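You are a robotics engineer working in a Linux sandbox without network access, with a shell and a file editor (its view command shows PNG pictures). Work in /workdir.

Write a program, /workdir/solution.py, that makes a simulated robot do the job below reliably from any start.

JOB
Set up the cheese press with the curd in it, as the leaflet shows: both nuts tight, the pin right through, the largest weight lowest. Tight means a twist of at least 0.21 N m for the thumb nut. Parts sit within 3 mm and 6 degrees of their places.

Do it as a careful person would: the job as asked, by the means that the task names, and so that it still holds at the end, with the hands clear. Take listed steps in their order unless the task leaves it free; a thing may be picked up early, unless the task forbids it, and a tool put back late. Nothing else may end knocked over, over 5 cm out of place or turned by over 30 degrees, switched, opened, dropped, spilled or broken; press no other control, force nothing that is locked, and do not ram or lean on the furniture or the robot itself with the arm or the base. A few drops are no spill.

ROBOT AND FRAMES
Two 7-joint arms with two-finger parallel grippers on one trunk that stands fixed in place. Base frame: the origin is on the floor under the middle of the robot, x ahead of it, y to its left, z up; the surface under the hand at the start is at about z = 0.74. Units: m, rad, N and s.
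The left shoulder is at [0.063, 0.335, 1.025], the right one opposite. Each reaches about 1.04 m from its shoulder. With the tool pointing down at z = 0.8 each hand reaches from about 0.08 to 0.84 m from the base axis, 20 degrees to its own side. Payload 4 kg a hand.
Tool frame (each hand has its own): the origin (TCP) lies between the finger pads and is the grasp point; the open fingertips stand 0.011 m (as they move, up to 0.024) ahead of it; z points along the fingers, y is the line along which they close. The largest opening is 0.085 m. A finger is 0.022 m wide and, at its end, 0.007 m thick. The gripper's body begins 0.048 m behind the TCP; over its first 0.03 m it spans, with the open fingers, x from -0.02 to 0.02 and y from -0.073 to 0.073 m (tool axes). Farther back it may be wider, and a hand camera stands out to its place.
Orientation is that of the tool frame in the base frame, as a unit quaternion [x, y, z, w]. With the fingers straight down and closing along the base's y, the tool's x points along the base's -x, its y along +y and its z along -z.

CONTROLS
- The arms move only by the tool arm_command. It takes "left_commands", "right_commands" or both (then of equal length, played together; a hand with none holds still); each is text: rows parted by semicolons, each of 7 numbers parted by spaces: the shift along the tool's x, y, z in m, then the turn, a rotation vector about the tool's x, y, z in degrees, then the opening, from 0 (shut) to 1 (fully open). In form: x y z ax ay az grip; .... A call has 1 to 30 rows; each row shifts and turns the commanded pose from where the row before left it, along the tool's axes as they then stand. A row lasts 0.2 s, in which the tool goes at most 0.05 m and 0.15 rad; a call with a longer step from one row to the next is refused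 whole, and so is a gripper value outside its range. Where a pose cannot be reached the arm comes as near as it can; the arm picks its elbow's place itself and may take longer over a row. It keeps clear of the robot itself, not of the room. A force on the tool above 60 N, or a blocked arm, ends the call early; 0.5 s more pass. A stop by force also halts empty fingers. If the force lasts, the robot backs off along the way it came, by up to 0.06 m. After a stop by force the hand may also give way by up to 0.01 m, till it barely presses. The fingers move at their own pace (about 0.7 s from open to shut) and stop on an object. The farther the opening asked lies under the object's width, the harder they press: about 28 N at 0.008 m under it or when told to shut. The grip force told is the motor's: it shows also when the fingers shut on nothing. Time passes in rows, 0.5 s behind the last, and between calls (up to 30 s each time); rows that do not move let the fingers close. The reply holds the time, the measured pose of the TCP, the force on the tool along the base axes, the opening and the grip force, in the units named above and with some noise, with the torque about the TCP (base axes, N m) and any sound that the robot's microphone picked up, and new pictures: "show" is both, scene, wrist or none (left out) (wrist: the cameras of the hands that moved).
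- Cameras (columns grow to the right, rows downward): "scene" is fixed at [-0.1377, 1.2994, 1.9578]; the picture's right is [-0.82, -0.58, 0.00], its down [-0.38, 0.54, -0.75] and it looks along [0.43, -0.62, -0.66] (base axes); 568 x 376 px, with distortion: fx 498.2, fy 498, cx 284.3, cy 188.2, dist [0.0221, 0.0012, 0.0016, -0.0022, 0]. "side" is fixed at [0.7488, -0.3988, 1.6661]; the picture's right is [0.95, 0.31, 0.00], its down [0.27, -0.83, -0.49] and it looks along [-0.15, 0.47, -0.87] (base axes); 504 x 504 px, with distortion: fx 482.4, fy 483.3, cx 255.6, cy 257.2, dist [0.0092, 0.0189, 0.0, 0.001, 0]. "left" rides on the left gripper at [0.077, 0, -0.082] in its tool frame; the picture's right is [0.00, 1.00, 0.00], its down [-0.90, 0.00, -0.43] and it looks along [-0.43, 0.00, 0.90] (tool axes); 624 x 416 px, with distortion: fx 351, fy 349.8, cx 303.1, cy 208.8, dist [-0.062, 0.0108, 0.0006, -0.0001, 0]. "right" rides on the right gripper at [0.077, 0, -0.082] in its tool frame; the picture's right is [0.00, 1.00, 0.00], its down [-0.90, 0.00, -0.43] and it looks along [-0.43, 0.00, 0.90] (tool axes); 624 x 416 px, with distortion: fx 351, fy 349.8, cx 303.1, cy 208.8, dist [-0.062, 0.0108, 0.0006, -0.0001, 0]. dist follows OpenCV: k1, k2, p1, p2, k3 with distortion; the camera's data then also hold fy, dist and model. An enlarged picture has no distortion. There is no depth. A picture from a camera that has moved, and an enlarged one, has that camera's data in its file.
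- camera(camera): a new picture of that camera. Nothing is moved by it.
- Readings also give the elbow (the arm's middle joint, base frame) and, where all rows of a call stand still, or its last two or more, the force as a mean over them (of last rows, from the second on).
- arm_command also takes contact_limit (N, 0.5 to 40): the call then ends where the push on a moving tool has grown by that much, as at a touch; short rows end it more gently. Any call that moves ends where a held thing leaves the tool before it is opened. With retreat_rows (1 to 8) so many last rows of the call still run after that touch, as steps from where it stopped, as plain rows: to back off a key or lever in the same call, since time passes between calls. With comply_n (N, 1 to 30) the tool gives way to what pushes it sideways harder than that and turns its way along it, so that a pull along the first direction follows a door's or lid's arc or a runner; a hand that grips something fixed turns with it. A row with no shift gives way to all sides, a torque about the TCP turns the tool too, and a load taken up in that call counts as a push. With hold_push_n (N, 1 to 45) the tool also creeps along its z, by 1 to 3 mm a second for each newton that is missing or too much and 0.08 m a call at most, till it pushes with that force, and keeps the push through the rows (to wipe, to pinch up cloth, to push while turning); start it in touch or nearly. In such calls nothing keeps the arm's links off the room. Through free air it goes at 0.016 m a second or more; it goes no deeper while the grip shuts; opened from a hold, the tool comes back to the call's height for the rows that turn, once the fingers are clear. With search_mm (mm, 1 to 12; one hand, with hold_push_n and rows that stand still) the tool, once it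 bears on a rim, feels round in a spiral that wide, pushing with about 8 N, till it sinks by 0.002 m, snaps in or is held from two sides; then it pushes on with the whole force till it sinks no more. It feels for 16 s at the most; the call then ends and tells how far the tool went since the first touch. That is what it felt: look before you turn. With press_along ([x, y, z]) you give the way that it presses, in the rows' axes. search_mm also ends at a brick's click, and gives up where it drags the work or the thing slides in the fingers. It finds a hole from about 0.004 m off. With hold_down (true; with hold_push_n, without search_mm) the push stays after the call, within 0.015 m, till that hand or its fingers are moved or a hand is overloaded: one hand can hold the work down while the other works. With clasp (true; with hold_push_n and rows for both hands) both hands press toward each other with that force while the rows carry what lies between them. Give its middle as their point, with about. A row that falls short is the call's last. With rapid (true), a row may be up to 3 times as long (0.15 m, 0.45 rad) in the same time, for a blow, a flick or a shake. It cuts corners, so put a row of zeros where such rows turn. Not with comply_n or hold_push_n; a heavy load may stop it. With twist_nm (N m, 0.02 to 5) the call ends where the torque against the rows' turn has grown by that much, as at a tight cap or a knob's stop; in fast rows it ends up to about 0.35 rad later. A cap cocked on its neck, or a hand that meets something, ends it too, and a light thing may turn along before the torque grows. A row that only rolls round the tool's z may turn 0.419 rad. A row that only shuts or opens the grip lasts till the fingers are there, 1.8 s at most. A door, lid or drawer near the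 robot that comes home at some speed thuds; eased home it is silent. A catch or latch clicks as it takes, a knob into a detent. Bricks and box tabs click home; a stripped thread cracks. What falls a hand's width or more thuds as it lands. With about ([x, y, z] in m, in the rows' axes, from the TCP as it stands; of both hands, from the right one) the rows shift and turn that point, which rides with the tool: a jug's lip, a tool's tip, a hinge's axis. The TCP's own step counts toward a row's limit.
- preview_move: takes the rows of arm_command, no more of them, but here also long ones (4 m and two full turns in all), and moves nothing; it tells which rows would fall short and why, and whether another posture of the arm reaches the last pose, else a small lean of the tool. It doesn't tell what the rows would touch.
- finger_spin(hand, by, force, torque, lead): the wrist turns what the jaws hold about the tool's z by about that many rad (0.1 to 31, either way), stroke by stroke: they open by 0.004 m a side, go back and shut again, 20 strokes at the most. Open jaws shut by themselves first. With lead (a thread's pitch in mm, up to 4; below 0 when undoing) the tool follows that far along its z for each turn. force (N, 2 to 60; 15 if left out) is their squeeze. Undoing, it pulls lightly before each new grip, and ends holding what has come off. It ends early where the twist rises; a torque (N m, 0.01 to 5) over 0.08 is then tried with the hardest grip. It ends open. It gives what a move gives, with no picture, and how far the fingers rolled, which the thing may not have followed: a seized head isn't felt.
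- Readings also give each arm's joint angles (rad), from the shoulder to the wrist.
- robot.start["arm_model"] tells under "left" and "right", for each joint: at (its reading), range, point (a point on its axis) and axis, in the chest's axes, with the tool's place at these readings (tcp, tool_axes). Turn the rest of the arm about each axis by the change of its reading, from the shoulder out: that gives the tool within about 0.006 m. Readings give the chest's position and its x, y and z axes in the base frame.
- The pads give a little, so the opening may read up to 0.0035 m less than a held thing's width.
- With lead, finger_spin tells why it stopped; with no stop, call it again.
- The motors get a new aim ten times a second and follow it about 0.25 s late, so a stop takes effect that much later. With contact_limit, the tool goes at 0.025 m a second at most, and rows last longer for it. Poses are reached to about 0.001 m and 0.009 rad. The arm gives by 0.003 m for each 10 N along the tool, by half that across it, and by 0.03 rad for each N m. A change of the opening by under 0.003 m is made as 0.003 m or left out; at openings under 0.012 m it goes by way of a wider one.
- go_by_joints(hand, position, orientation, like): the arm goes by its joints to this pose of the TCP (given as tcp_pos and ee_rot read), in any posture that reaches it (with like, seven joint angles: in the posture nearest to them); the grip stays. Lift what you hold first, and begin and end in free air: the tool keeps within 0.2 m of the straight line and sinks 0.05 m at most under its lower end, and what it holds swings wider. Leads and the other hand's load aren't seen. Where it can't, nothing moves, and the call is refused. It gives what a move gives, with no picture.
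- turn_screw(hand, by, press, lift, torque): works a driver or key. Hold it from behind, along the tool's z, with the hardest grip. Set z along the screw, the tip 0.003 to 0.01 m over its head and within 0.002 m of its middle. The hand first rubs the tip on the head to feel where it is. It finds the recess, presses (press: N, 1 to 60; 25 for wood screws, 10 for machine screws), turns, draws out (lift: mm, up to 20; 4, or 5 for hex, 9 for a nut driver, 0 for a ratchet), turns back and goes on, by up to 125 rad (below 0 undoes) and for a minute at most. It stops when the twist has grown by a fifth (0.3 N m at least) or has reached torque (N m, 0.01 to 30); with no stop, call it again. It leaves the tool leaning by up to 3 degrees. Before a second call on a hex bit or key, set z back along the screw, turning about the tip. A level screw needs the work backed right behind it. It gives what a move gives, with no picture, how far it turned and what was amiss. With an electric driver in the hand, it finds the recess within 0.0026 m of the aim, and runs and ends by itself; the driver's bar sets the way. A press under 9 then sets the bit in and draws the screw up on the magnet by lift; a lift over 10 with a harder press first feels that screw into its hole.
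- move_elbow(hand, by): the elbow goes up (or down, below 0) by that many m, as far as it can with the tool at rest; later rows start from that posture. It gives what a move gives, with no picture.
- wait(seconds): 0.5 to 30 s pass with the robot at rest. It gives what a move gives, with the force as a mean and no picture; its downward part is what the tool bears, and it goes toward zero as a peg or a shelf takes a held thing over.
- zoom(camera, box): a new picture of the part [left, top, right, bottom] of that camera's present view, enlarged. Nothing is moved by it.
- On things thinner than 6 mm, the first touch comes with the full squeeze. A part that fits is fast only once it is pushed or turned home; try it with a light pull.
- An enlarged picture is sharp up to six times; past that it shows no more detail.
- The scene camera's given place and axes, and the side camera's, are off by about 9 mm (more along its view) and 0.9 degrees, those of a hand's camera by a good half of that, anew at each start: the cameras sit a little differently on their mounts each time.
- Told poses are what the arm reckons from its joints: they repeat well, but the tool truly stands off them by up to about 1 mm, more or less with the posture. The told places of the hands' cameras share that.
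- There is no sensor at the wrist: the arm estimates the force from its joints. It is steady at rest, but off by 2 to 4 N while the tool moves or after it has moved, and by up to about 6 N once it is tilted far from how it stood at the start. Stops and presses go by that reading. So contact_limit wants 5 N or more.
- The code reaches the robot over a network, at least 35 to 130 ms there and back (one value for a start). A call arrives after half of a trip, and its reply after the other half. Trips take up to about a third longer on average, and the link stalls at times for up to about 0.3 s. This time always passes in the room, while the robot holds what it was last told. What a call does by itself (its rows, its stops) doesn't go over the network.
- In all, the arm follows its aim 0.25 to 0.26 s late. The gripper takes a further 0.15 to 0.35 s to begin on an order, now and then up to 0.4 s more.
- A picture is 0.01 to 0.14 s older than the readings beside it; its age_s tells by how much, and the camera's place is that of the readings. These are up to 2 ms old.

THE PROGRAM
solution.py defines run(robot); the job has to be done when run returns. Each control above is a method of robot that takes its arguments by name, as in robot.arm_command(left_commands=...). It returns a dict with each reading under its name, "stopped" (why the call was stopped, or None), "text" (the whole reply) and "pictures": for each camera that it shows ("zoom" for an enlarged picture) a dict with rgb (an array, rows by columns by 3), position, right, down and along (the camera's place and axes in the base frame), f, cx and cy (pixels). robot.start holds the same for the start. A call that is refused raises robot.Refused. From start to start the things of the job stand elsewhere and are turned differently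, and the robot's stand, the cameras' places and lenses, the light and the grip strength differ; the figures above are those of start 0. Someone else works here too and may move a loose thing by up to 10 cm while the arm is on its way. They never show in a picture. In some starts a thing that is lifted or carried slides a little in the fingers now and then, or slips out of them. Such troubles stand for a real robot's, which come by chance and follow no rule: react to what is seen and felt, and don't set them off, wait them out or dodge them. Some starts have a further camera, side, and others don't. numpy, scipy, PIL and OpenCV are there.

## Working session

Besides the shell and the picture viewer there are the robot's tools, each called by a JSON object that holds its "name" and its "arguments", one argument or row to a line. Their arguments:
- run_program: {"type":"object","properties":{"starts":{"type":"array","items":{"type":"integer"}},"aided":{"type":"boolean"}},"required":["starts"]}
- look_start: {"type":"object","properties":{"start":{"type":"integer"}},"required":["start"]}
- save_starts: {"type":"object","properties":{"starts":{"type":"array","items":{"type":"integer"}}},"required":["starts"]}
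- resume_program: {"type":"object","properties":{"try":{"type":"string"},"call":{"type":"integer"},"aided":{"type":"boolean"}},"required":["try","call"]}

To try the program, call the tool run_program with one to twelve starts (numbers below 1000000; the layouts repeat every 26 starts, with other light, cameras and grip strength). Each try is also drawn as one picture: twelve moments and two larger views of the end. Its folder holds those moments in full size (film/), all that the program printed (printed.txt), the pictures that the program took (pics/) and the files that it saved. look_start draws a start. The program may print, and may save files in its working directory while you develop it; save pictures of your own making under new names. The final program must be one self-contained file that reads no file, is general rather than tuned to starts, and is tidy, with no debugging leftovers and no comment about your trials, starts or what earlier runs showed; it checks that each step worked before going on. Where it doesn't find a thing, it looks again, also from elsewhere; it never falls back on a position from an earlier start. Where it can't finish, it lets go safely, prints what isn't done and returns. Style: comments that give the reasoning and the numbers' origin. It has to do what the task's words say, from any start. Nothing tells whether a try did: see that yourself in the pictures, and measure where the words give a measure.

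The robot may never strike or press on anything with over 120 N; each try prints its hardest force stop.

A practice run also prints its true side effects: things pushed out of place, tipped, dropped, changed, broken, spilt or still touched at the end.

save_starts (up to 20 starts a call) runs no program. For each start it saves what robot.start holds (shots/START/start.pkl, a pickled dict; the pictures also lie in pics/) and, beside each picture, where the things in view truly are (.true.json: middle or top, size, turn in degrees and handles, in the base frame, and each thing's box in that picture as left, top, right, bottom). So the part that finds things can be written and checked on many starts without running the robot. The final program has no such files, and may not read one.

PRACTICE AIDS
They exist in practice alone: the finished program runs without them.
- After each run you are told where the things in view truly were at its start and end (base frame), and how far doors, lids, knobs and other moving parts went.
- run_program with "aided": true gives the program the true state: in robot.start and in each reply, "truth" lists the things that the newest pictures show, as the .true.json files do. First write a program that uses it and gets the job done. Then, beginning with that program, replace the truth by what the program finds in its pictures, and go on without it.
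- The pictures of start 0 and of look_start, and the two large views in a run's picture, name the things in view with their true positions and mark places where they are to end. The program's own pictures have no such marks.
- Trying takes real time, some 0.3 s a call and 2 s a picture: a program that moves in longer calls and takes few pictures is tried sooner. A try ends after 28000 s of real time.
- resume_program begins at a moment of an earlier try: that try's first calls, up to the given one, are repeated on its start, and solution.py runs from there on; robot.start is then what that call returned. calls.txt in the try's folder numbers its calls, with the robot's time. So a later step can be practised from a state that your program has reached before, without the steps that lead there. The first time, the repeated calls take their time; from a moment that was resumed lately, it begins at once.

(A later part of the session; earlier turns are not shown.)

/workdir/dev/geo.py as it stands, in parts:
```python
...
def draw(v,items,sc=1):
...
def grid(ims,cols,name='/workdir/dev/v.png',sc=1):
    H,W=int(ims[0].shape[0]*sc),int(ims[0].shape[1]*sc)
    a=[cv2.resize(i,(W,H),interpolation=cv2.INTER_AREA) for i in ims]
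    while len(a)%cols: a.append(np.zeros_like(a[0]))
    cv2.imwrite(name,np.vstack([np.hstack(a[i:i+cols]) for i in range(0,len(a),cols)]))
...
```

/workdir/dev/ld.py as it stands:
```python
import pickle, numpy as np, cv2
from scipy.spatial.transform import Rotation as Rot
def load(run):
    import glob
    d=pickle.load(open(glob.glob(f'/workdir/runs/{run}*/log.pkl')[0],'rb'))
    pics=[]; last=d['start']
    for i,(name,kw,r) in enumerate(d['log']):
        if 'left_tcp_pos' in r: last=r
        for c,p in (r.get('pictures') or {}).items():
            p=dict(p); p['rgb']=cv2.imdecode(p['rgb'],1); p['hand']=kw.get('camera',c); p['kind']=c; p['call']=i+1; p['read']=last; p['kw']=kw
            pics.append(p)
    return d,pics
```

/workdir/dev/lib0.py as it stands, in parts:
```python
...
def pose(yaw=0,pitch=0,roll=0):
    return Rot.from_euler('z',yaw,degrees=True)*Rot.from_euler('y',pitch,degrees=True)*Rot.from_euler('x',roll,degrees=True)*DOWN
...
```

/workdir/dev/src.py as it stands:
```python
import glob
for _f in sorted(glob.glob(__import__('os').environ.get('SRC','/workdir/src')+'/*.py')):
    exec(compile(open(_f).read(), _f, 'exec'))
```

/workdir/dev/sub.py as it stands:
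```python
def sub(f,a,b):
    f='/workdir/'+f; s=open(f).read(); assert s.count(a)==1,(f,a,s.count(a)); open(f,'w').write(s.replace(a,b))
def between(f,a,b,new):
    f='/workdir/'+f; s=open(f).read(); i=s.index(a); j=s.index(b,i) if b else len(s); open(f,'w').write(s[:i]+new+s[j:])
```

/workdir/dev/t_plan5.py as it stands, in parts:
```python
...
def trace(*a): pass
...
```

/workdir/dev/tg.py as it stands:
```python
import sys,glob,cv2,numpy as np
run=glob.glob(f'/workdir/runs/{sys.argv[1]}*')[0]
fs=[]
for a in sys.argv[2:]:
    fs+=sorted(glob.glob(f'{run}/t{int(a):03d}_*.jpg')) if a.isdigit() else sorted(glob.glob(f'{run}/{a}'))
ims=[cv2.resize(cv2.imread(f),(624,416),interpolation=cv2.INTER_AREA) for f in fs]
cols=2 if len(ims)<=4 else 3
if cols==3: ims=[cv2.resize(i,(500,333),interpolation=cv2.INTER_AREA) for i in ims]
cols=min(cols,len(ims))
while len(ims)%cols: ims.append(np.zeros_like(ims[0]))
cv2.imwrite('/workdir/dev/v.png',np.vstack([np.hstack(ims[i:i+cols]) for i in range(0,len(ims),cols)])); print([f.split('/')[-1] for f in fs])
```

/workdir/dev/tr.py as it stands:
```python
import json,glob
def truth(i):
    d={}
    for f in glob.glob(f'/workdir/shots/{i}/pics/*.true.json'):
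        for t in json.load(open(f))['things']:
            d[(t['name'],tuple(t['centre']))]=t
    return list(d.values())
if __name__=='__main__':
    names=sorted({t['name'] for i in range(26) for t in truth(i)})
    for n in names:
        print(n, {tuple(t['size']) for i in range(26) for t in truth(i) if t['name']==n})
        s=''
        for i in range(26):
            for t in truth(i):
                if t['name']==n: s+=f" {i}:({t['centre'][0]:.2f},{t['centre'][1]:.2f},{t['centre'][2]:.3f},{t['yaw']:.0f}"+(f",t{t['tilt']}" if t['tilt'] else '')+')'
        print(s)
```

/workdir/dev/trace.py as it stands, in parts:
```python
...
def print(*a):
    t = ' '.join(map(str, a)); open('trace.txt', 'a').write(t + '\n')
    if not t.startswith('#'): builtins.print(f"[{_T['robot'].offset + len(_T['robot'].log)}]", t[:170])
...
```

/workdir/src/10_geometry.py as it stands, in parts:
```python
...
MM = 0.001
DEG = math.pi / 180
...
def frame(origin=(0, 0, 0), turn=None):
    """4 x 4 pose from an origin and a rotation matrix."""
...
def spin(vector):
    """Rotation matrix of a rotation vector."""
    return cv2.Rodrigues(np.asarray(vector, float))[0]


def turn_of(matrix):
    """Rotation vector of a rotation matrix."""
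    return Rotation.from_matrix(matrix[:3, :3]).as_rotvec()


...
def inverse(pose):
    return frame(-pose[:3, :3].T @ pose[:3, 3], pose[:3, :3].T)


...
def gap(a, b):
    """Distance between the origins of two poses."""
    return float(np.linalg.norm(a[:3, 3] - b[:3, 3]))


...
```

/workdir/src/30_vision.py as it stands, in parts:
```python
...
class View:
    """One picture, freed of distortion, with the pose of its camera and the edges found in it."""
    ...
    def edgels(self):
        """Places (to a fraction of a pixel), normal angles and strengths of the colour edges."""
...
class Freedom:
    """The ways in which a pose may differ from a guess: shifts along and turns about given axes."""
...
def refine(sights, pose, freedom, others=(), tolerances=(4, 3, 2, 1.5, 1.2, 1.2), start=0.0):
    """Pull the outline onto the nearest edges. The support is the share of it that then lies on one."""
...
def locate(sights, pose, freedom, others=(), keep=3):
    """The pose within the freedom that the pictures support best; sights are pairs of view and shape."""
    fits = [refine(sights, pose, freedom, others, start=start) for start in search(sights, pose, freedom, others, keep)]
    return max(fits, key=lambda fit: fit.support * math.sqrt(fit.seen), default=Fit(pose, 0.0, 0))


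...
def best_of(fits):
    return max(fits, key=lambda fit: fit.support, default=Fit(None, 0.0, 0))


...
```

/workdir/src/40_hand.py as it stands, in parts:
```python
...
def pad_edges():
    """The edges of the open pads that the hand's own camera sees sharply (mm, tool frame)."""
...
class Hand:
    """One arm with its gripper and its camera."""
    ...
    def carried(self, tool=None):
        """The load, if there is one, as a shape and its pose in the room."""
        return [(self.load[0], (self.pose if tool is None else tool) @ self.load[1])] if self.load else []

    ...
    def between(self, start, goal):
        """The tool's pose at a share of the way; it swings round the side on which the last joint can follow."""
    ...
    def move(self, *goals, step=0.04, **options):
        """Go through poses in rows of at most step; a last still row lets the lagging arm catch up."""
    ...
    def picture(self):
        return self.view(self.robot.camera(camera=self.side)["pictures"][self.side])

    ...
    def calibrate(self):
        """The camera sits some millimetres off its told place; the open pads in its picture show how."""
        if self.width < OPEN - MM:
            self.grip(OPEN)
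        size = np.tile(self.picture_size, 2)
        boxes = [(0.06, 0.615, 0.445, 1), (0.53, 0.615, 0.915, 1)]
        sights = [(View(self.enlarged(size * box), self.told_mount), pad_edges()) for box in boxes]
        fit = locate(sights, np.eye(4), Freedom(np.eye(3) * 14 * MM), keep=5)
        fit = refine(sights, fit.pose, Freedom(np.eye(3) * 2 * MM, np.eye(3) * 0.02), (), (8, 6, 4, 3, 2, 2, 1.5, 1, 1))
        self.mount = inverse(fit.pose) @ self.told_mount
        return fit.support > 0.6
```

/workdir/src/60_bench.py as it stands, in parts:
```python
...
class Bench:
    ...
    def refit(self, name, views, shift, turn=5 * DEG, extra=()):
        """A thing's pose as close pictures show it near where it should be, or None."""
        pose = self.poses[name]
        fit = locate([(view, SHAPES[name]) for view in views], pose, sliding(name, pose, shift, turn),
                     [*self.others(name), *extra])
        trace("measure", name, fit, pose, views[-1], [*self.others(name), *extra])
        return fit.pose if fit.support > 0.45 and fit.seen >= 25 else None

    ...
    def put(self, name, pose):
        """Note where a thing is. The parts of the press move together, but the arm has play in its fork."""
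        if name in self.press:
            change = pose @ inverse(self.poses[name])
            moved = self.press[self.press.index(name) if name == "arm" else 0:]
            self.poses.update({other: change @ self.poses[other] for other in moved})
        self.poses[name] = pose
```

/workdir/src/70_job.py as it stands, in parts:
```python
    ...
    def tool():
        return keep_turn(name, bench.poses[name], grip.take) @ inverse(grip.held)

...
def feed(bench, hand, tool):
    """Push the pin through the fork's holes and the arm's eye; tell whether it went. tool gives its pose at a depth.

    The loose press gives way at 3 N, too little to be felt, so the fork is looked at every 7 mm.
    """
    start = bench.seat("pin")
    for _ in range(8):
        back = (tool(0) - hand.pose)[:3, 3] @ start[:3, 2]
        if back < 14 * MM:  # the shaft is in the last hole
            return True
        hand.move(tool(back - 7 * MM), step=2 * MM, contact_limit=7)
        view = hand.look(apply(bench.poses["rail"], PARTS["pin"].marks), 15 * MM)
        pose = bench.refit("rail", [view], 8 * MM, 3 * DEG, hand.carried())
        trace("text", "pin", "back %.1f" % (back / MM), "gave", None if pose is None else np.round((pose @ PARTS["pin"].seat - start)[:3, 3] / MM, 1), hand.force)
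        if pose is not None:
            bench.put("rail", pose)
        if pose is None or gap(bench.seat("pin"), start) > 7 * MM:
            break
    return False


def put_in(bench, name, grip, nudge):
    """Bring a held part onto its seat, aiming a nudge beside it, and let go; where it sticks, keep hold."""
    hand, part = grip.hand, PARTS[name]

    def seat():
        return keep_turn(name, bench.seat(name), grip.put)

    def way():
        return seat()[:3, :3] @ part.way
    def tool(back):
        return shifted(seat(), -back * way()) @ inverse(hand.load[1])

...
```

```bash
cd /workdir; ls runs/049_start50 runs/049_start50/pics; cat > dev/t_cal.py <<'E'
exec(open('/workdir/dev/geo.py').read())
d,pics=load(sys.argv[1]); h=sys.argv[2]; ims=[]
ps=[p for p in pics if p['hand']==h and p['kind']=='zoom'][:4]
class R:
    start=d['start']
H=Hand(R(),h)
for k in (0,2):
    sights=[(View(p,H.told_mount),pad_edges()) for p in ps[k:k+2]]
    fit0 = locate(sights, np.eye(4), Freedom(np.eye(3) * 14 * MM), keep=5)
    fit = refine(sights, fit0.pose, Freedom(np.eye(3) * 2 * MM, np.eye(3) * 0.02), (), (8, 6, 4, 3, 2, 2, 1.5, 1, 1))
    print(fit0.support,fit.support,fit.seen,fit.pose[:3,3]*1000,turn_of(fit.pose)/DEG,[ (np.median(v.edgels[2]),len(v.edgels[2])) for v,_ in sights])
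    ims+=[draw(v,[(s,fit.pose)]) for v,s in sights]
grid(ims,2)
E
python dev/t_cal.py 049_start50 left
```

```text
runs/049_start50:
calls.txt
film
film.png
log.pkl
pics
printed.txt
solution.py
trace.txt

runs/049_start50/pics:
000_left.json
000_left.png
000_right.json
000_right.png
000_scene.json
000_scene.png
000_side.json
000_side.png
001_zoom.json
001_zoom.png
002_zoom.json
002_zoom.png
006_zoom.json
006_zoom.png
007_zoom.json
007_zoom.png
0.18201118328166102 0.36290664745450824 366 [14.2  -1.39  2.5 ] [-0.25  0.59 -1.56] [(np.float32(32.78155), 9113), (np.float32(30.483913), 9168)]
0.21582820332582572 0.26436003392803337 444 [ 16.51  -0.34 -11.27] [-0.27  0.31  0.11] [(np.float32(23.223392), 6629), (np.float32(27.197887), 6322)]
```

View /workdir/dev/v.png

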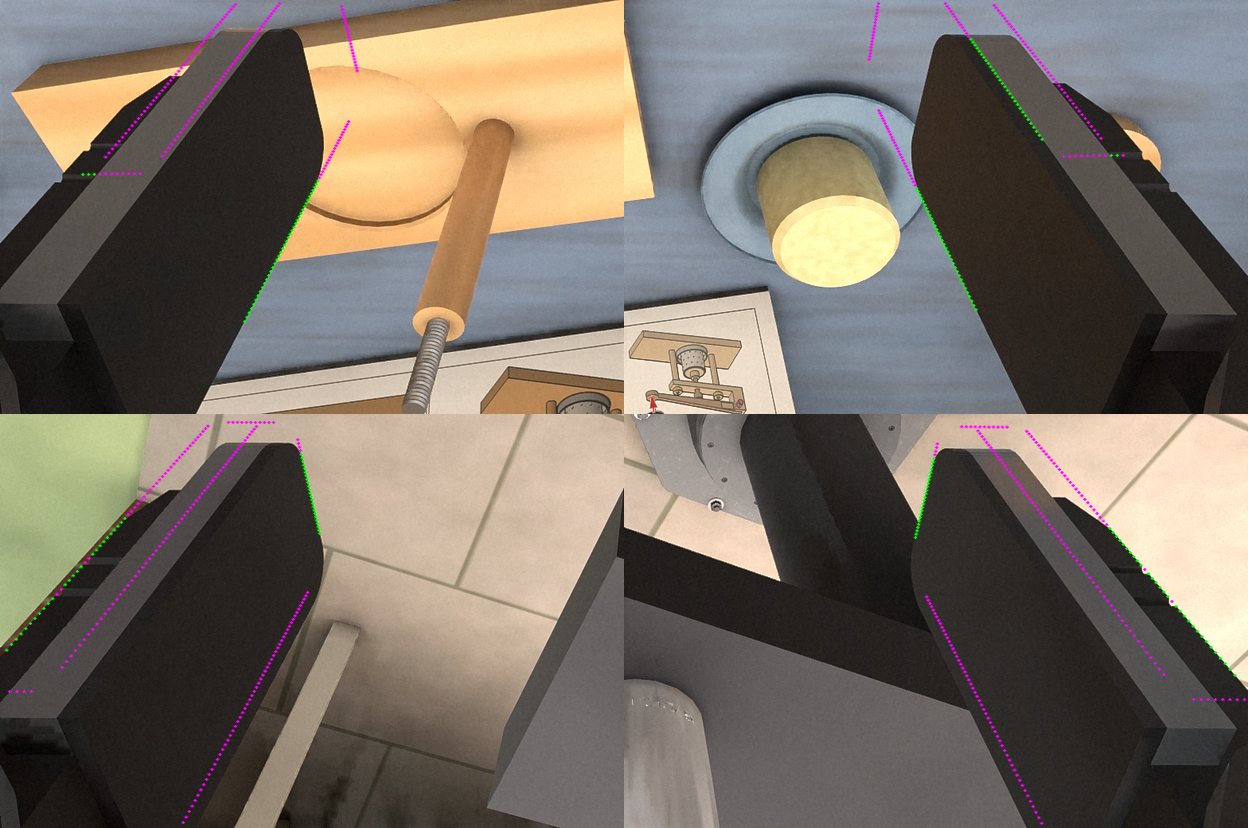

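```bash
cd /workdir; grep -v "survey\|joints" runs/049_start33/trace.txt | awk -F'[# ]' '$2>=370' | cut -c1-200 | head -120
```

```text
#370 in plunger: t 809 off [0.4 -0.4 1.0] [0.1 -0.1 0.1] F [-0.4 1.6 2.6] w 23.7 sq 43  1.0
#371 held plunger: 0.92 157 [0.2 -0.0 -0.1] [-0.0 0.2 0.0] z 94.1 tilt 0.2
#371 true plunger: t 809 off [0.5 -0.4 0.1] [-0.0 -0.2 0.1] F [-0.4 1.6 2.6] w 23.7 sq 43 
#374 measure rail: 1.00 79 [-0.4 0.0 0.0] [0.0 0.0 -0.0] z 115.0 tilt 0.0
#374 measure plunger: 0.94 208 [0.2 -0.1 0.0] [0.0 0.0 0.0] z 94.0 tilt 0.0
#374 text plunger: off seat [-0.1 -0.7  0. ]
#374 plan arm: left direct cost 8.3 lean 23 take [629.6 72.5 -131.5] put [696.4 79.4 76.9]
#377 measure arm: 0.91 695 [-0.2 0.5 0.0] [0.0 0.0 0.2] z 0.0 tilt 0.0
#379 measure arm: 0.95 218 [-0.2 -6.3 0.0] [0.0 0.0 -0.1] z 0.0 tilt 0.0
#380 at arm: t 827 off [0.5 0.0 -0.1] [0.3 -0.0 0.1] F [0.1 -0.6 1.5] w 28.5 sq 0 
#381 shut arm: t 828 off [0.5 0.0 -0.1] [-0.2 -0.2 0.0] F [0.1 -0.7 1.0] w 11.8 sq 44 
#384 held arm: 0.96 104 [-0.1 0.1 -0.2] [-0.0 0.4 0.0] z 218.3 tilt 0.6
#384 measure rail: 0.86 418 [-0.1 0.6 0.0] [0.0 0.0 -0.1] z 115.0 tilt 0.0
#386 held arm: 0.93 104 [0.1 -0.0 -0.6] [-0.0 0.4 0.0] z 192.8 tilt 0.1
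#389 over arm: t 844 off [0.1 -0.3 -0.3] [-0.1 0.0 -0.2] F [1.1 -0.8 -0.7] w 11.8 sq 44 
#390 in arm: t 849 off [-0.1 0.5 -0.0] [-0.7 -0.2 0.1] F [0.3 -0.3 2.1] w 11.8 sq 44  -0.0
#391 held arm: 0.87 100 [-0.4 0.1 -3.8] [-0.0 4.5 0.0] z 170.9 tilt 5.2
#391 true arm: t 849 off [-0.1 5.1 1.3] [-5.2 -0.1 0.1] F [0.3 -0.3 2.1] w 11.8 sq 44 
#395 measure rail: 0.85 220 [-0.5 -0.7 0.0] [0.0 0.0 0.0] z 115.0 tilt 0.0
#395 measure arm: 0.88 66 [0.3 2.0 0.0] [0.0 0.0 0.1] z 156.0 tilt 0.0
#395 text arm: gap 2.0
#403 measure rail: 0.87 235 [0.0 0.5 0.0] [0.0 0.0 0.1] z 115.0 tilt 0.0
#403 measure arm: 0.90 78 [2.3 -0.4 0.0] [0.0 0.0 -0.9] z 156.0 tilt 0.0
#403 text arm: gap -0.4
#410 measure pin: 0.67 1026 [-0.5 0.0 3.7] [-0.8 6.0 0.5] z 8.1 tilt 90.1
#410 measure pin: 0.67 1026 [-0.5 0.0 3.7] [-0.8 6.0 0.5] z 8.1 tilt 90.1
#410 measure pin: 0.67 1026 [-0.5 0.0 3.7] [-0.8 6.0 0.5] z 8.1 tilt 90.1
#410 plan pin: right relay cost 2.1 lean 0 take [577.6 49.8 3.3] put [552.8 46.2 8.7]
#413 measure pin: 0.74 360 [1.3 -0.0 2.2] [0.1 -0.7 -0.0] z 10.4 tilt 90.9
#415 measure pin: 0.74 716 [-0.8 -0.2 -0.9] [-0.5 3.3 -0.0] z 8.9 tilt 87.5
#416 at pin: t 901 off [-0.3 0.1 0.2] [-0.0 -0.3 0.1] F [-0.1 -4.1 -0.4] w 13.7 sq 0 
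#417 shut pin: t 903 off [-0.3 0.1 0.3] [-0.2 -0.3 0.1] F [-0.1 -4.1 -0.4] w 5.9 sq 42 
#420 held pin: 0.68 286 [-0.8 0.0 1.2] [-0.0 -1.5 -0.0] z 31.9 tilt 88.4
#430 measure pin: 0.67 1003 [1.7 0.6 0.3] [-0.4 0.4 0.4] z 7.6 tilt 89.4
#430 measure pin: 0.67 1003 [1.7 0.6 0.3] [-0.4 0.4 0.4] z 7.6 tilt 89.4
#430 measure pin: 0.67 1003 [1.7 0.6 0.3] [-0.4 0.4 0.4] z 7.6 tilt 89.4
#430 plan pin: right direct cost 3.3 lean 23 take [473.0 12.0 9.6] put [635.9 51.8 23.0]
#434 measure pin: 0.04 334 [-7.6 14.7 -0.2] [2.6 -3.0 -1.5] z 8.1 tilt 93.3
the pin is not where it was; looking again
#441 measure base: 0.82 1582 [0.1 -0.8 0.0] [0.0 0.0 -0.1] z 0.0 tilt 0.0
#453 measure pin: 0.67 1003 [-0.7 0.8 -0.5] [0.3 -0.6 -2.2] z 8.0 tilt 89.2
#453 measure pin: 0.67 1003 [-0.7 0.8 -0.5] [0.3 -0.6 -2.2] z 8.0 tilt 89.2
#453 measure pin: 0.67 1003 [-0.7 0.8 -0.5] [0.3 -0.6 -2.2] z 8.0 tilt 89.2
#459 measure pin: 0.63 1002 [0.1 0.0 0.5] [0.5 -0.6 0.1] z 8.6 tilt 89.9
#459 measure pin: 0.63 1002 [0.1 0.0 0.5] [0.5 -0.6 0.1] z 8.6 tilt 89.9
#459 measure pin: 0.63 1002 [0.1 0.0 0.5] [0.5 -0.6 0.1] z 8.6 tilt 89.9
#459 plan pin: right direct cost 3.4 lean 23 take [528.1 18.3 3.5] put [635.6 51.8 23.0]
#463 measure pin: 0.79 357 [-0.4 -0.1 -1.2] [-0.1 0.2 -0.1] z 7.4 tilt 89.7
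#465 measure pin: 0.72 661 [-0.0 -0.0 0.0] [-0.3 0.4 0.1] z 7.3 tilt 89.2
#466 at pin: t 1029 off [-0.5 0.0 -0.6] [0.1 0.2 0.1] F [0.7 -2.3 1.1] w 26.6 sq 0 
#467 shut pin: t 1031 off [-0.4 0.1 -0.6] [0.1 0.2 0.1] F [0.6 -2.3 1.1] w 14.8 sq 42 
#470 held pin: 0.89 145 [-0.4 0.0 0.2] [-0.0 0.6 -0.0] z 206.0 tilt 90.6
#470 measure rail: 0.78 319 [-0.1 0.3 0.0] [0.0 0.0 -0.1] z 115.0 tilt 0.0
#470 measure arm: 0.77 254 [0.8 -0.2 0.0] [0.0 0.0 -0.1] z 156.0 tilt 0.0
#470 text arm: gap -0.2
#472 held pin: 0.95 144 [-0.5 -0.0 1.0] [-0.0 1.5 -0.0] z 167.5 tilt 91.7
#476 over pin: t 1043 off [0.2 -0.2 0.1] [0.2 -0.2 -0.1] F [-0.1 -3.2 0.7] w 14.8 sq 42 
#478 measure rail: 1.00 1 [-0.4 0.0 0.0] [0.0 0.0 -0.1] z 115.0 tilt 0.0
#478 text pin: back 46.2 gave None [ 3.1 -2.1  0.2]
#478 true pin: t 1045 off [40.7 0.1 0.7] [-0.0 0.1 0.3] F [3.1 -2.1 0.2] w 14.8 sq 42 
the pin stuck short of its seat
#481 held pin: 0.94 144 [-0.2 -0.0 0.2] [-0.0 0.0 0.0] z 207.2 tilt 89.9
#481 measure rail: 0.80 313 [-0.0 -0.2 0.0] [0.0 0.0 0.0] z 115.0 tilt 0.0
#481 measure arm: 0.82 270 [1.0 -0.2 0.0] [0.0 0.0 -0.3] z 156.0 tilt 0.0
#481 text arm: gap -0.2
#483 held pin: 0.95 144 [0.1 0.0 -0.0] [-0.0 0.2 -0.0] z 167.8 tilt 90.5
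#484 over pin: t 1053 off [-0.2 0.0 0.5] [0.1 0.2 -0.0] F [0.4 -3.6 1.5] w 14.8 sq 42 
#486 measure rail: 1.00 1 [-0.1 0.0 0.0] [0.0 0.0 -0.0] z 115.0 tilt 0.0
#486 text pin: back 45.8 gave None [ 1.5 -4.4  1.5]
#486 true pin: t 1055 off [39.4 -0.6 1.3] [0.1 0.2 -0.0] F [1.5 -4.4 1.5] w 14.8 sq 42 
the pin stuck short of its seat
#489 held pin: 0.94 143 [0.1 -0.0 -0.3] [0.0 -0.3 -0.0] z 208.5 tilt 89.4
#489 measure rail: 0.80 302 [0.0 0.3 0.0] [0.0 0.0 0.0] z 115.0 tilt 0.0
#489 measure arm: 0.82 228 [1.0 -1.2 0.0] [0.0 0.0 -0.2] z 156.0 tilt 0.0
#489 text arm: gap -1.2
#491 held pin: 0.95 144 [-0.0 0.0 0.2] [-0.0 0.2 -0.0] z 165.5 tilt 90.1
#495 over pin: t 1066 off [-0.1 0.4 0.1] [-0.0 -0.0 0.4] F [0.2 -4.6 0.1] w 14.8 sq 43 
#497 measure rail: 0.00 1 [0.0 0.0 0.0] [0.0 0.0 -0.0] z 115.0 tilt 0.0
#497 text pin: back 45.9 gave None [ 2.8 -2.3  1. ]
#497 true pin: t 1067 off [40.3 -2.6 -0.1] [0.1 -0.5 -0.2] F [2.8 -2.3 1.0] w 14.8 sq 42 
the pin stuck short of its seat
#500 held pin: 0.94 144 [-0.1 -0.0 0.0] [0.0 -0.2 -0.0] z 206.9 tilt 89.9
#500 measure rail: 0.83 296 [-0.6 -0.3 0.0] [0.0 0.0 -0.2] z 115.0 tilt 0.0
#500 measure arm: 0.68 251 [0.9 0.3 0.0] [0.0 0.0 -0.2] z 156.0 tilt 0.0
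#500 text arm: gap 0.3
#502 held pin: 0.95 144 [0.1 0.0 -0.1] [-0.0 0.1 -0.0] z 169.0 tilt 90.4
#504 over pin: t 1077 off [0.2 -0.3 -0.9] [-0.0 0.3 -0.1] F [0.3 -5.1 1.8] w 14.8 sq 42 
#506 measure rail: 1.00 1 [-0.2 0.0 0.0] [0.0 0.0 -0.0] z 115.0 tilt 0.0
#506 text pin: back 46.2 gave None [ 1.4 -3.7  1.3]
#506 true pin: t 1078 off [39.2 0.2 1.7] [0.2 -0.2 0.3] F [1.4 -3.7 1.3] w 14.8 sq 42 
the pin stuck short of its seat
the pin does not go in; looking again
#509 held pin: 0.95 144 [0.0 0.0 -0.0] [-0.0 -0.0 0.0] z 31.2 tilt 89.0
#521 measure base: 0.84 1589 [-0.3 -0.6 0.0] [0.0 0.0 0.2] z 0.0 tilt 0.0
#533 measure pin: 0.64 1002 [-0.9 0.5 0.6] [-1.9 1.8 -2.7] z 8.0 tilt 89.7
#533 measure pin: 0.64 1002 [-0.9 0.5 0.6] [-1.9 1.8 -2.7] z 8.0 tilt 89.7
#533 measure pin: 0.64 1002 [-0.9 0.5 0.6] [-1.9 1.8 -2.7] z 8.0 tilt 89.7
#539 measure pin: 0.66 1002 [0.1 -0.0 0.2] [0.1 -0.2 -0.0] z 8.2 tilt 89.9
#539 measure pin: 0.66 1002 [0.1 -0.0 0.2] [0.1 -0.2 -0.0] z 8.2 tilt 89.9
#539 measure pin: 0.66 1002 [0.1 -0.0 0.2] [0.1 -0.2 -0.0] z 8.2 tilt 89.9
#539 plan pin: right direct cost 3.4 lean 23 take [528.8 18.4 3.3] put [634.6 51.6 23.2]
#543 measure pin: 0.73 356 [-0.3 0.2 -2.1] [0.1 -0.2 -0.7] z 6.2 tilt 90.1
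#545 measure pin: 0.74 657 [-0.2 -0.4 2.0] [-1.0 1.3 0.6] z 7.9 tilt 88.5
#547 at pin: t 1174 off [-0.3 0.3 0.5] [-0.2 -0.0 -0.2] F [0.1 -3.8 2.3] w 27.8 sq 0 
#548 shut pin: t 1175 off [-0.3 0.1 0.6] [0.1 0.1 0.2] F [-0.4 -1.6 1.5] w 14.8 sq 43 
#551 held pin: 0.88 146 [0.3 0.1 -0.4] [-0.0 -1.0 -0.0] z 206.3 tilt 89.2
#551 measure rail: 0.86 410 [0.1 0.5 0.0] [0.0 0.0 -0.0] z 115.0 tilt 0.0
#551 measure arm: 0.65 275 [1.0 -0.1 0.0] [0.0 0.0 -0.2] z 156.0 tilt 0.0
#551 text arm: gap -0.1
#553 held pin: 0.91 145 [-0.3 -0.1 0.5] [-0.0 0.9 0.0] z 166.5 tilt 90.7
#554 over pin: t 1185 off [-0.1 0.1 0.1] [-0.3 -0.1 0.1] F [1.8 -2.8 0.5] w 14.8 sq 44 
#556 measure rail: 0.00 0 [0.0 0.0 0.0] [0.0 0.0 0.0] z 115.0 tilt 0.0
#556 text pin: back 45.9 gave None [ 2.2 -3.4  1.9]
#556 true pin: t 1186 off [39.5 -0.5 1.1] [0.2 0.0 -0.1] F [2.2 -3.4 1.9] w 14.8 sq 44 
the pin stuck short of its seat
#559 held pin: 0.90 147 [-0.1 -0.0 0.5] [0.0 1.2 -0.0] z 205.8 tilt 91.3
#559 measure rail: 0.77 400 [-0.4 0.1 0.0] [0.0 0.0 0.0] z 115.0 tilt 0.0
#559 measure arm: 0.73 254 [1.0 -1.0 0.0] [0.0 0.0 -0.2] z 156.0 tilt 0.0
#559 text arm: gap -1.0
#561 held pin: 0.94 147 [-0.3 -0.0 0.3] [0.0 0.2 0.0] z 167.0 tilt 90.4
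```

```bash
cd /workdir; cat >> dev/t_cal.py <<'E'
ims=[]
for p in ps:
    v=View(p,H.told_mount); im=(v.rgb[:,:,::-1]*0.6).astype(np.uint8); q=np.rint(v.edgels[0]).astype(int).clip(0,v.size-1); im[q[:,1],q[:,0]]=(0,255,255); ims.append(im); print(v.size,v.f,v.centre)
grid(ims,2)
E
python dev/t_cal.py 049_start50 left; cp dev/v.png /tmp/a.png; ls runs/049_start33/ | grep "_47[0-8]_"; python dev/tg.py 049_start33 't*_470_measure_rail*' 't*_472_*' 't*_478_*' 't*_556_*'
```

```text
0.18201118328166102 0.36290664745450824 366 [14.2  -1.39  2.5 ] [-0.25  0.59 -1.56] [(np.float32(32.78155), 9113), (np.float32(30.483913), 9168)]
0.21582820332582572 0.26436003392803337 444 [ 16.51  -0.34 -11.27] [-0.27  0.31  0.11] [(np.float32(23.223392), 6629), (np.float32(27.197887), 6322)]
[624 414] 842.2 [ 679.2 -112. ]
[624 414] 841.3 [ -58.2 -111.8]
[624 414] 842.2 [ 679.2 -112. ]
[624 414] 841.3 [ -58.2 -111.8]
t127_470_held_pin.jpg
t128_470_measure_rail.jpg
t129_470_measure_arm.jpg
t130_472_held_pin.jpg
t131_478_measure_rail.jpg
['t128_470_measure_rail.jpg', 't130_472_held_pin.jpg', 't131_478_measure_rail.jpg', 't161_556_measure_rail.jpg']
```

View /tmp/a.png

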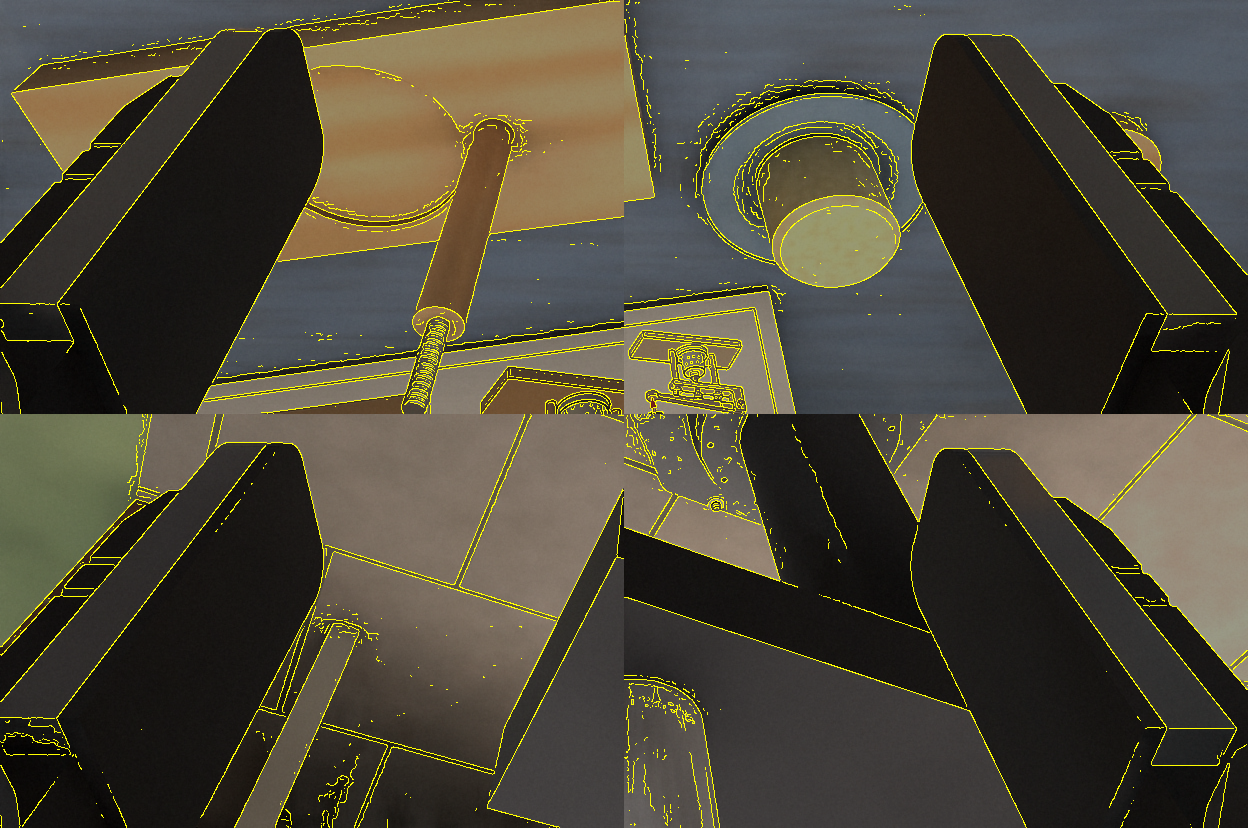

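View /workdir/dev/v.png

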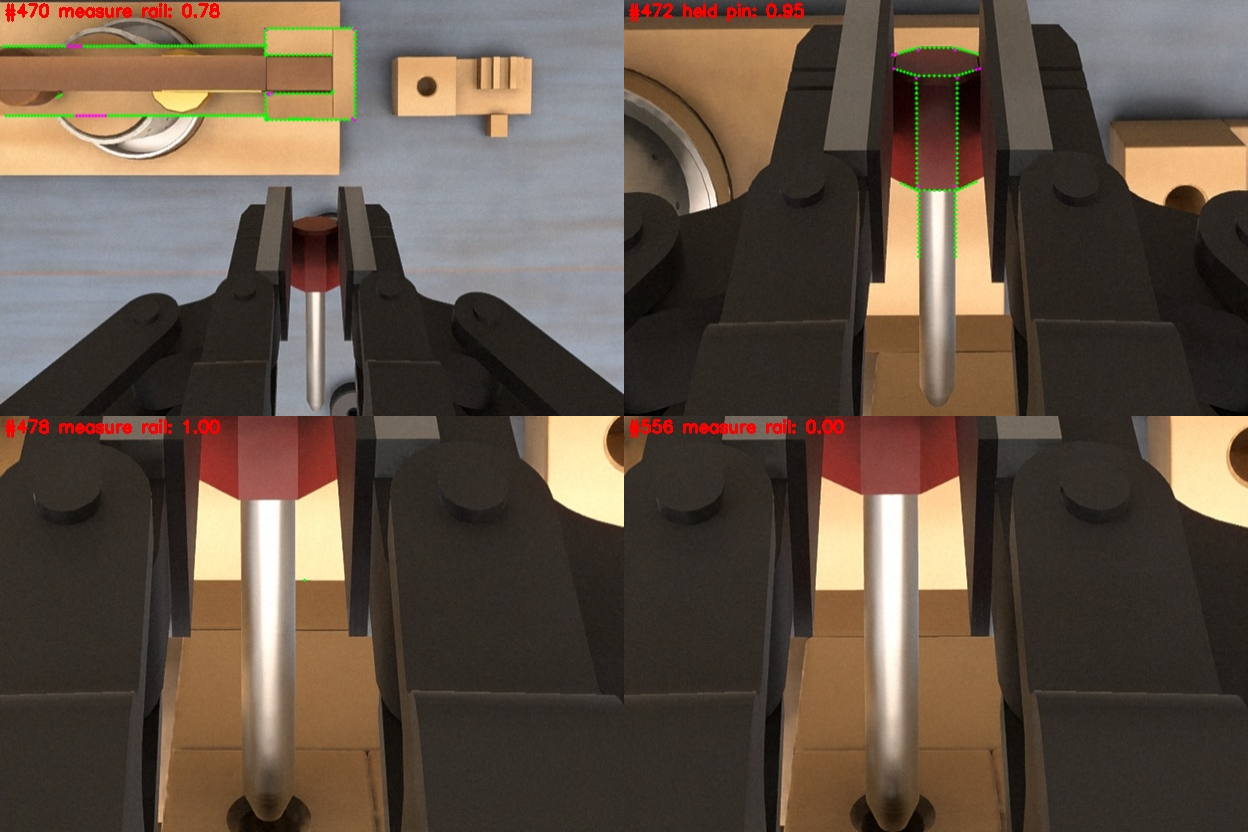

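```bash
cd /workdir; cat > dev/t_cal2.py <<'E'
exec(open('/workdir/dev/geo.py').read())
import os,time
if not os.path.exists('/tmp/cal.pkl'):
    out={}
    for r in sorted(glob.glob('/workdir/runs/0[2-9]*/log.pkl')):
        run=r.split('/')[-2]; s=run.split('start')[1]
        if s in out: continue
        try: d,pics=load(run)
        except Exception as e: continue
        if not d['start'].get('pictures') or d['start']['time']>.05: continue
        out[s]=(d['start'],{h:[{k:v for k,v in p.items() if k!='read'} for p in pics if p['hand']==h and p['kind']=='zoom'][:2] for h in('left','right')})
    pickle.dump(out,open('/tmp/cal.pkl','wb'))
C=pickle.load(open('/tmp/cal.pkl','rb'))
def fine(sights,pose): return refine(sights, pose, Freedom(np.eye(3) * 2 * MM, np.eye(3) * 0.02), (), (8, 6, 4, 3, 2, 2, 1.5, 1, 1))
if __name__=='__main__':
  T={}
  for s,(start,P) in C.items():
    for h,ps in P.items():
        if len(ps)<2: continue
        class R: pass
        r=R(); r.start=start; H=Hand(r,h); t0=time.time()
        sights=[(View(p,H.told_mount),pad_edges()) for p in ps]
        fit=fine(sights,locate(sights, np.eye(4), Freedom(np.eye(3) * 14 * MM), keep=5).pose); first=fit.support
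        if fit.support<.6:
            fit=best_of(fine(sights,locate(sights,frame(np.array(c)*MM),Freedom(np.eye(3)*8*MM)).pose) for c in itertools.product((-12,0,12),repeat=3))
        M=inverse(fit.pose)@H.told_mount; T[s,h]=M; e=inverse(H.told_mount)@M
        print(s,h,'%.2f %.2f'%(first,fit.support),'cam offset',e[:3,3]*1000,turn_of(e)/DEG,'pads',fit.pose[:3,3]*1000,'%.1fs'%(time.time()-t0),flush=True)
  pickle.dump(T,open('/tmp/calT.pkl','wb'))
E
python dev/t_cal2.py
```

```text
2 left 0.99 0.99 cam offset [-0.43  0.34 -9.72] [-0.29 -0.51 -0.11] pads [-3.44  1.4   9.31] 0.2s
2 right 0.99 0.99 cam offset [0.79 1.37 8.26] [0.03 0.11 0.19] pads [ 4.75 -0.88 -6.91] 0.2s
4 left 0.96 0.96 cam offset [2.15 0.99 5.6 ] [ 0.01 -0.34 -0.25] pads [ 3.29 -1.69 -4.64] 0.2s
4 right 0.99 0.99 cam offset [-1.74  7.23 -6.45] [ 0.05 -0.17  0.25] pads [3.68 2.22 8.87] 0.2s
19 left 0.98 0.98 cam offset [ 2.69  1.1  -8.49] [ 0.44 -0.15  0.54] pads [-3.37 -2.07  7.52] 0.2s
19 right 0.98 0.98 cam offset [ 2.35  2.52 -9.75] [-0.4  -0.17  0.07] pads [-1.3  -1.98 10.43] 0.2s
0 left 0.98 0.98 cam offset [ 2.4   0.52 -3.86] [-0.48 -0.18 -0.4 ] pads [-0.48 -2.31  4.37] 0.2s
0 right 0.99 0.99 cam offset [ 0.47  2.13 -3.41] [0.12 0.01 0.09] pads [ 0.28 -0.45  3.83] 0.2s
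10 left 0.99 0.99 cam offset [-1.68  3.82 -5.48] [0.12 0.36 0.04] pads [0.9  0.99 6.44] 0.2s
10 right 0.99 0.99 cam offset [-4.28 -2.11  4.69] [-0.09  0.39  0.36] pads [ 0.24  3.83 -4.98] 0.2s
13 left 0.97 0.97 cam offset [ -3.41   1.63 -13.79] [-0.34  0.02  0.16] pads [-3.9   3.46 13.63] 0.2s
13 right 0.98 0.98 cam offset [-2.14  3.4  -0.94] [-0.41 -0.41 -0.24] pads [3.25 2.79 2.82] 0.2s
14 left 0.97 0.97 cam offset [-1.04  2.39  4.71] [-0.41  0.16  0.16] pads [ 4.74  0.84 -2.71] 0.2s
14 right 0.98 0.98 cam offset [ 3.83  2.74 -3.99] [ 0.23  0.09 -0.19] pads [ 0.43 -4.11  4.48] 0.2s
17 left 0.96 0.96 cam offset [-3.06  3.46  2.84] [-0.22  0.04 -0.4 ] pads [ 4.62  2.79 -0.81] 0.2s
17 right 0.99 0.99 cam offset [-1.85 -4.11 -7.05] [-0.08  0.4  -0.18] pads [-6.63  0.93  4.71] 0.2s
22 left 0.98 0.98 cam offset [-1.1  -1.34 -3.71] [0.22 0.06 0.57] pads [-3.1   1.34  2.49] 0.2s
22 right 0.91 0.91 cam offset [ 0.65  0.99 -1.14] [0.49 0.59 0.28] pads [-0.3  -1.59  0.79] 0.2s
24 left 0.98 0.98 cam offset [ 1.54 -0.74 -6.75] [ 0.32  0.05 -0.04] pads [-4.04 -1.66  5.34] 0.2s
24 right 0.98 0.98 cam offset [-1.37 -0.65  6.82] [ 0.4   0.25 -0.19] pads [ 1.83  0.81 -6.96] 0.2s
25 left 0.97 0.97 cam offset [-0.32  1.   -0.94] [-0.21 -0.47  0.08] pads [0.8  1.23 1.54] 0.2s
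25 right 0.98 0.98 cam offset [ 2.68  0.58 12.49] [ 0.55 -0.16 -0.44] pads [  5.26  -2.65 -11.67] 0.2s
5 left 0.97 0.97 cam offset [4.29 3.19 5.28] [-0.21 -0.02  0.13] pads [ 5.43 -4.18 -3.13] 0.2s
5 right 0.98 0.98 cam offset [ 4.34 -3.27 -1.15] [ 0.2  -0.11 -0.06] pads [-3.72 -4.17 -0.61] 0.2s
3 left 0.97 0.97 cam offset [ 0.33 -2.96 -1.53] [-0.14 -0.54 -0.3 ] pads [-3.13  0.49  0.3 ] 0.2s
3 right 0.99 0.99 cam offset [ 0.25 -1.72  1.28] [ 0.3  -0.04  0.04] pads [-1.42 -0.15 -2.3 ] 0.2s
7 left 0.98 0.98 cam offset [ 1.46 -0.52  0.17] [ 0.04 -0.67  0.02] pads [-0.45 -0.2  -0.43] 0.2s
7 right 0.96 0.96 cam offset [-3.19  3.07  1.91] [ 0.23 -0.39  0.86] pads [ 3.34  4.37 -0.69] 0.2s
20 left 0.95 0.95 cam offset [-1.63  3.6   9.23] [0.19 0.11 0.03] pads [ 6.98  1.46 -7.01] 0.2s
20 right 0.97 0.97 cam offset [-0.22  0.32  7.5 ] [ 0.6  -0.61  0.38] pads [ 2.74  1.49 -7.41] 0.2s
26 left 0.96 0.96 cam offset [-1.66  2.27  8.94] [ 0.44 -0.36  0.15] pads [ 5.34  2.36 -7.65] 0.2s
26 right 0.96 0.96 cam offset [-3.35  2.89  5.66] [ 0.17  0.21 -0.14] pads [ 4.79  2.91 -4.07] 0.2s
34 left 0.98 0.98 cam offset [ 1.51 -0.2  -6.25] [ 0.15 -0.29 -0.31] pads [-3.09 -1.13  5.36] 0.2s
34 right 0.98 0.98 cam offset [-0.6   2.14 -1.2 ] [-0.25 -0.36  0.09] pads [1.78 1.33 2.34] 0.2s
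39 left 0.96 0.96 cam offset [1.61 3.91 5.55] [ 0.46 -0.01  0.31] pads [ 5.29 -1.43 -3.91] 0.2s
39 right 0.98 0.98 cam offset [2.36 4.08 4.3 ] [-0.26  0.32 -0.27] pads [ 5.92 -3.08 -1.81] 0.2s
33 left 0.97 0.97 cam offset [-1.    0.32 10.51] [ 0.39  0.37 -0.01] pads [ 4.32  0.39 -9.83] 0.2s
33 right 0.99 0.99 cam offset [ -1.07  -1.99 -13.08] [-0.19 -0.    0.22] pads [-7.11  1.21 11.23] 0.2s
46 left 0.98 0.98 cam offset [-1.31 -1.35  4.33] [-0.18 -0.4   0.58] pads [ 0.92  2.37 -4.26] 0.2s
46 right 0.97 0.97 cam offset [ 7.25 -4.25  1.36] [-0.26 -0.35 -0.38] pads [-2.88 -6.86 -2.65] 0.2s
50 left 0.36 0.95 cam offset [ 0.94  6.94 16.04] [-0.28 -0.39 -0.17] pads [ 13.49  -0.43 -11.18] 2.9s
```

```bash
cd /workdir; python - <<'P'
exec(open('dev/sub.py').read())
between('src/40_hand.py','''        fit = locate(sights, np.eye(4), Freedom(np.eye(3) * 14 * MM), keep=5)''','''        self.mount = inverse(fit.pose)''','''        # The error scatters by about 3 mm across the view and 7 mm along it; four times that is searched.
        right, down, along = self.told_mount[:3, :3].T * MM
        rough, fine = Freedom([12 * right, 12 * down, 5 * along]), Freedom(np.eye(3) * 2 * MM, np.eye(3) * 0.02)
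        guesses = (locate(sights, frame(depth * along), rough).pose for depth in range(-28, 29, 7))
        fit = best_of(refine(sights, guess, fine, (), (8, 6, 4, 3, 2, 2, 1.5, 1, 1)) for guess in guesses)
''')
between('src/70_job.py','''    The loose press gives way at 3 N''','''def put_in(''','''    The loose press gives way at 3 N, too little to be felt, so it is looked at every 7 mm. The fingers may
    hide the fork, but the board shows round them.
    """
    def board():
        return bench.refit("base", [hand.picture()], 8 * MM, 3 * DEG, hand.carried())

    start, known, first = bench.seat("pin"), bench.poses["base"], board()
    for _ in range(8):
        back = (tool(0) - hand.pose)[:3, 3] @ start[:3, 2]
        if back < 14 * MM:  # the shaft is in the last hole
            return True
        hand.move(tool(back - 7 * MM), step=2 * MM, contact_limit=7)
        if first is not None and (pose := board()) is not None:
            bench.put("base", pose @ inverse(first) @ known)
        trace("text", "pin", "back %.1f" % (back / MM), "gave", np.round((bench.seat("pin") - start)[:3, 3] / MM, 1), hand.force)
        if gap(bench.seat("pin"), start) > 7 * MM:
            break
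    return False


''')
P
sed -n '/def calibrate/,$p' src/40_hand.py; sed -n '/^def feed/,/^def put_in/p' src/70_job.py
cat > dev/t_cal3.py <<'E'
exec(open('/workdir/dev/t_cal2.py').read().split("if __name__")[0])
T=pickle.load(open('/tmp/calT.pkl','rb')); rng=np.random.default_rng(0); bad=0; n=0; errs=[]; t0=time.time()
for (s,h),M in T.items():
    start,P=C[s]
    for k in range(4):
        class R:
            def zoom(self,**k): return {'pictures':{'zoom':self.z.pop(0)}}
        r=R(); r.start=start; r.z=list(P[h]); H=Hand(r,h)
        e=frame(rng.normal(0,[4,4,11])*MM,spin(rng.normal(0,.45,3)*DEG))
        if k: H.told_mount=M@inverse(e)
        ok=H.calibrate(); d=inverse(M)@H.mount; n+=1; errs.append(np.r_[d[:3,3]*1000,turn_of(d)/DEG])
        if not ok or np.abs(errs[-1]).max()>.5: print(s,h,k,ok,e[:3,3]*1000,turn_of(e)/DEG,errs[-1],flush=True)
print(n,np.std(errs,0),(time.time()-t0)/n)
E
python dev/t_cal3.py
```

```text
    def calibrate(self):
        """The camera sits some millimetres off its told place; the open pads in its picture show how."""
        if self.width < OPEN - MM:
            self.grip(OPEN)
        size = np.tile(self.picture_size, 2)
        boxes = [(0.06, 0.615, 0.445, 1), (0.53, 0.615, 0.915, 1)]
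        sights = [(View(self.enlarged(size * box), self.told_mount), pad_edges()) for box in boxes]
        # The error scatters by about 3 mm across the view and 7 mm along it; four times that is searched.
        right, down, along = self.told_mount[:3, :3].T * MM
        rough, fine = Freedom([12 * right, 12 * down, 5 * along]), Freedom(np.eye(3) * 2 * MM, np.eye(3) * 0.02)
        guesses = (locate(sights, frame(depth * along), rough).pose for depth in range(-28, 29, 7))
        fit = best_of(refine(sights, guess, fine, (), (8, 6, 4, 3, 2, 2, 1.5, 1, 1)) for guess in guesses)
        self.mount = inverse(fit.pose) @ self.told_mount
        return fit.support > 0.6
def feed(bench, hand, tool):
    """Push the pin through the fork's holes and the arm's eye; tell whether it went. tool gives its pose at a depth.

    The loose press gives way at 3 N, too little to be felt, so it is looked at every 7 mm. The fingers may
    hide the fork, but the board shows round them.
    """
    def board():
        return bench.refit("base", [hand.picture()], 8 * MM, 3 * DEG, hand.carried())

    start, known, first = bench.seat("pin"), bench.poses["base"], board()
    for _ in range(8):
        back = (tool(0) - hand.pose)[:3, 3] @ start[:3, 2]
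        if back < 14 * MM:  # the shaft is in the last hole
            return True
        hand.move(tool(back - 7 * MM), step=2 * MM, contact_limit=7)
        if first is not None and (pose := board()) is not None:
            bench.put("base", pose @ inverse(first) @ known)
        trace("text", "pin", "back %.1f" % (back / MM), "gave", np.round((bench.seat("pin") - start)[:3, 3] / MM, 1), hand.force)
        if gap(bench.seat("pin"), start) > 7 * MM:
            break
    return False


def put_in(bench, name, grip, nudge):
2 right 3 True [5.38 3.13 2.91] [-0.14  0.66  0.88] [-0.53 -0.41  0.43 -0.16  0.13 -0.31]
0 right 3 True [-1.91  5.56  3.87] [-0.21 -0.87 -0.59] [ 0.66 -0.05  0.39  0.1  -0.11  0.46]
10 left 2 True [ 3.22 -1.91  1.8 ] [-0.58 -0.21  0.62] [-0.78  0.05  0.21  0.1   0.23 -0.35]
17 left 2 True [  6.76   2.49 -16.82] [ 0.91 -0.18 -0.4 ] [ 1.   -0.06  0.26  0.08 -0.32  0.47]
22 right 0 True [-1.54  0.63  0.59] [ 0.5  -0.14 -1.34] [ 0.7  -0.1  -0.25 -0.17 -0.15  0.42]
22 right 1 True [-3.04  0.73 -4.85] [ 0.35  0.46 -0.07] [ 0.7  -0.1  -0.25 -0.17 -0.15  0.42]
22 right 2 True [-5.96  5.54 11.91] [-0.13  0.95 -0.16] [ 0.65 -0.1  -0.25 -0.17 -0.13  0.41]
22 right 3 True [-4.55 -0.62 11.86] [-0.42  0.88 -0.4 ] [ 0.71 -0.09 -0.25 -0.17 -0.16  0.43]
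24 right 3 True [ 0.64  5.6  -4.33] [-0.11 -1.75  0.21] [ 0.94 -0.13 -0.27 -0.22 -0.23  0.53]
25 right 2 True [  7.71   7.52 -18.85] [-0.06  0.15 -0.34] [-5.47 -8.23 43.41  0.17 -0.15  0.15]
5 left 1 True [  3.25  -0.81 -17.35] [ 0.17 -0.51 -0.77] [ 0.68 -0.13  0.49  0.04 -0.14  0.45]
5 right 1 True [ 3.83 -1.45 -9.38] [-0.17  0.06  0.68] [-0.86 -0.06  0.32  0.13  0.16 -0.55]
3 right 3 True [ 1.9   6.23 19.95] [0.04 0.4  0.41] [-0.83  0.04  0.36  0.17  0.16 -0.54]
164 [0.48 0.64 3.38 0.05 0.06 0.13] 1.211457165276132
```

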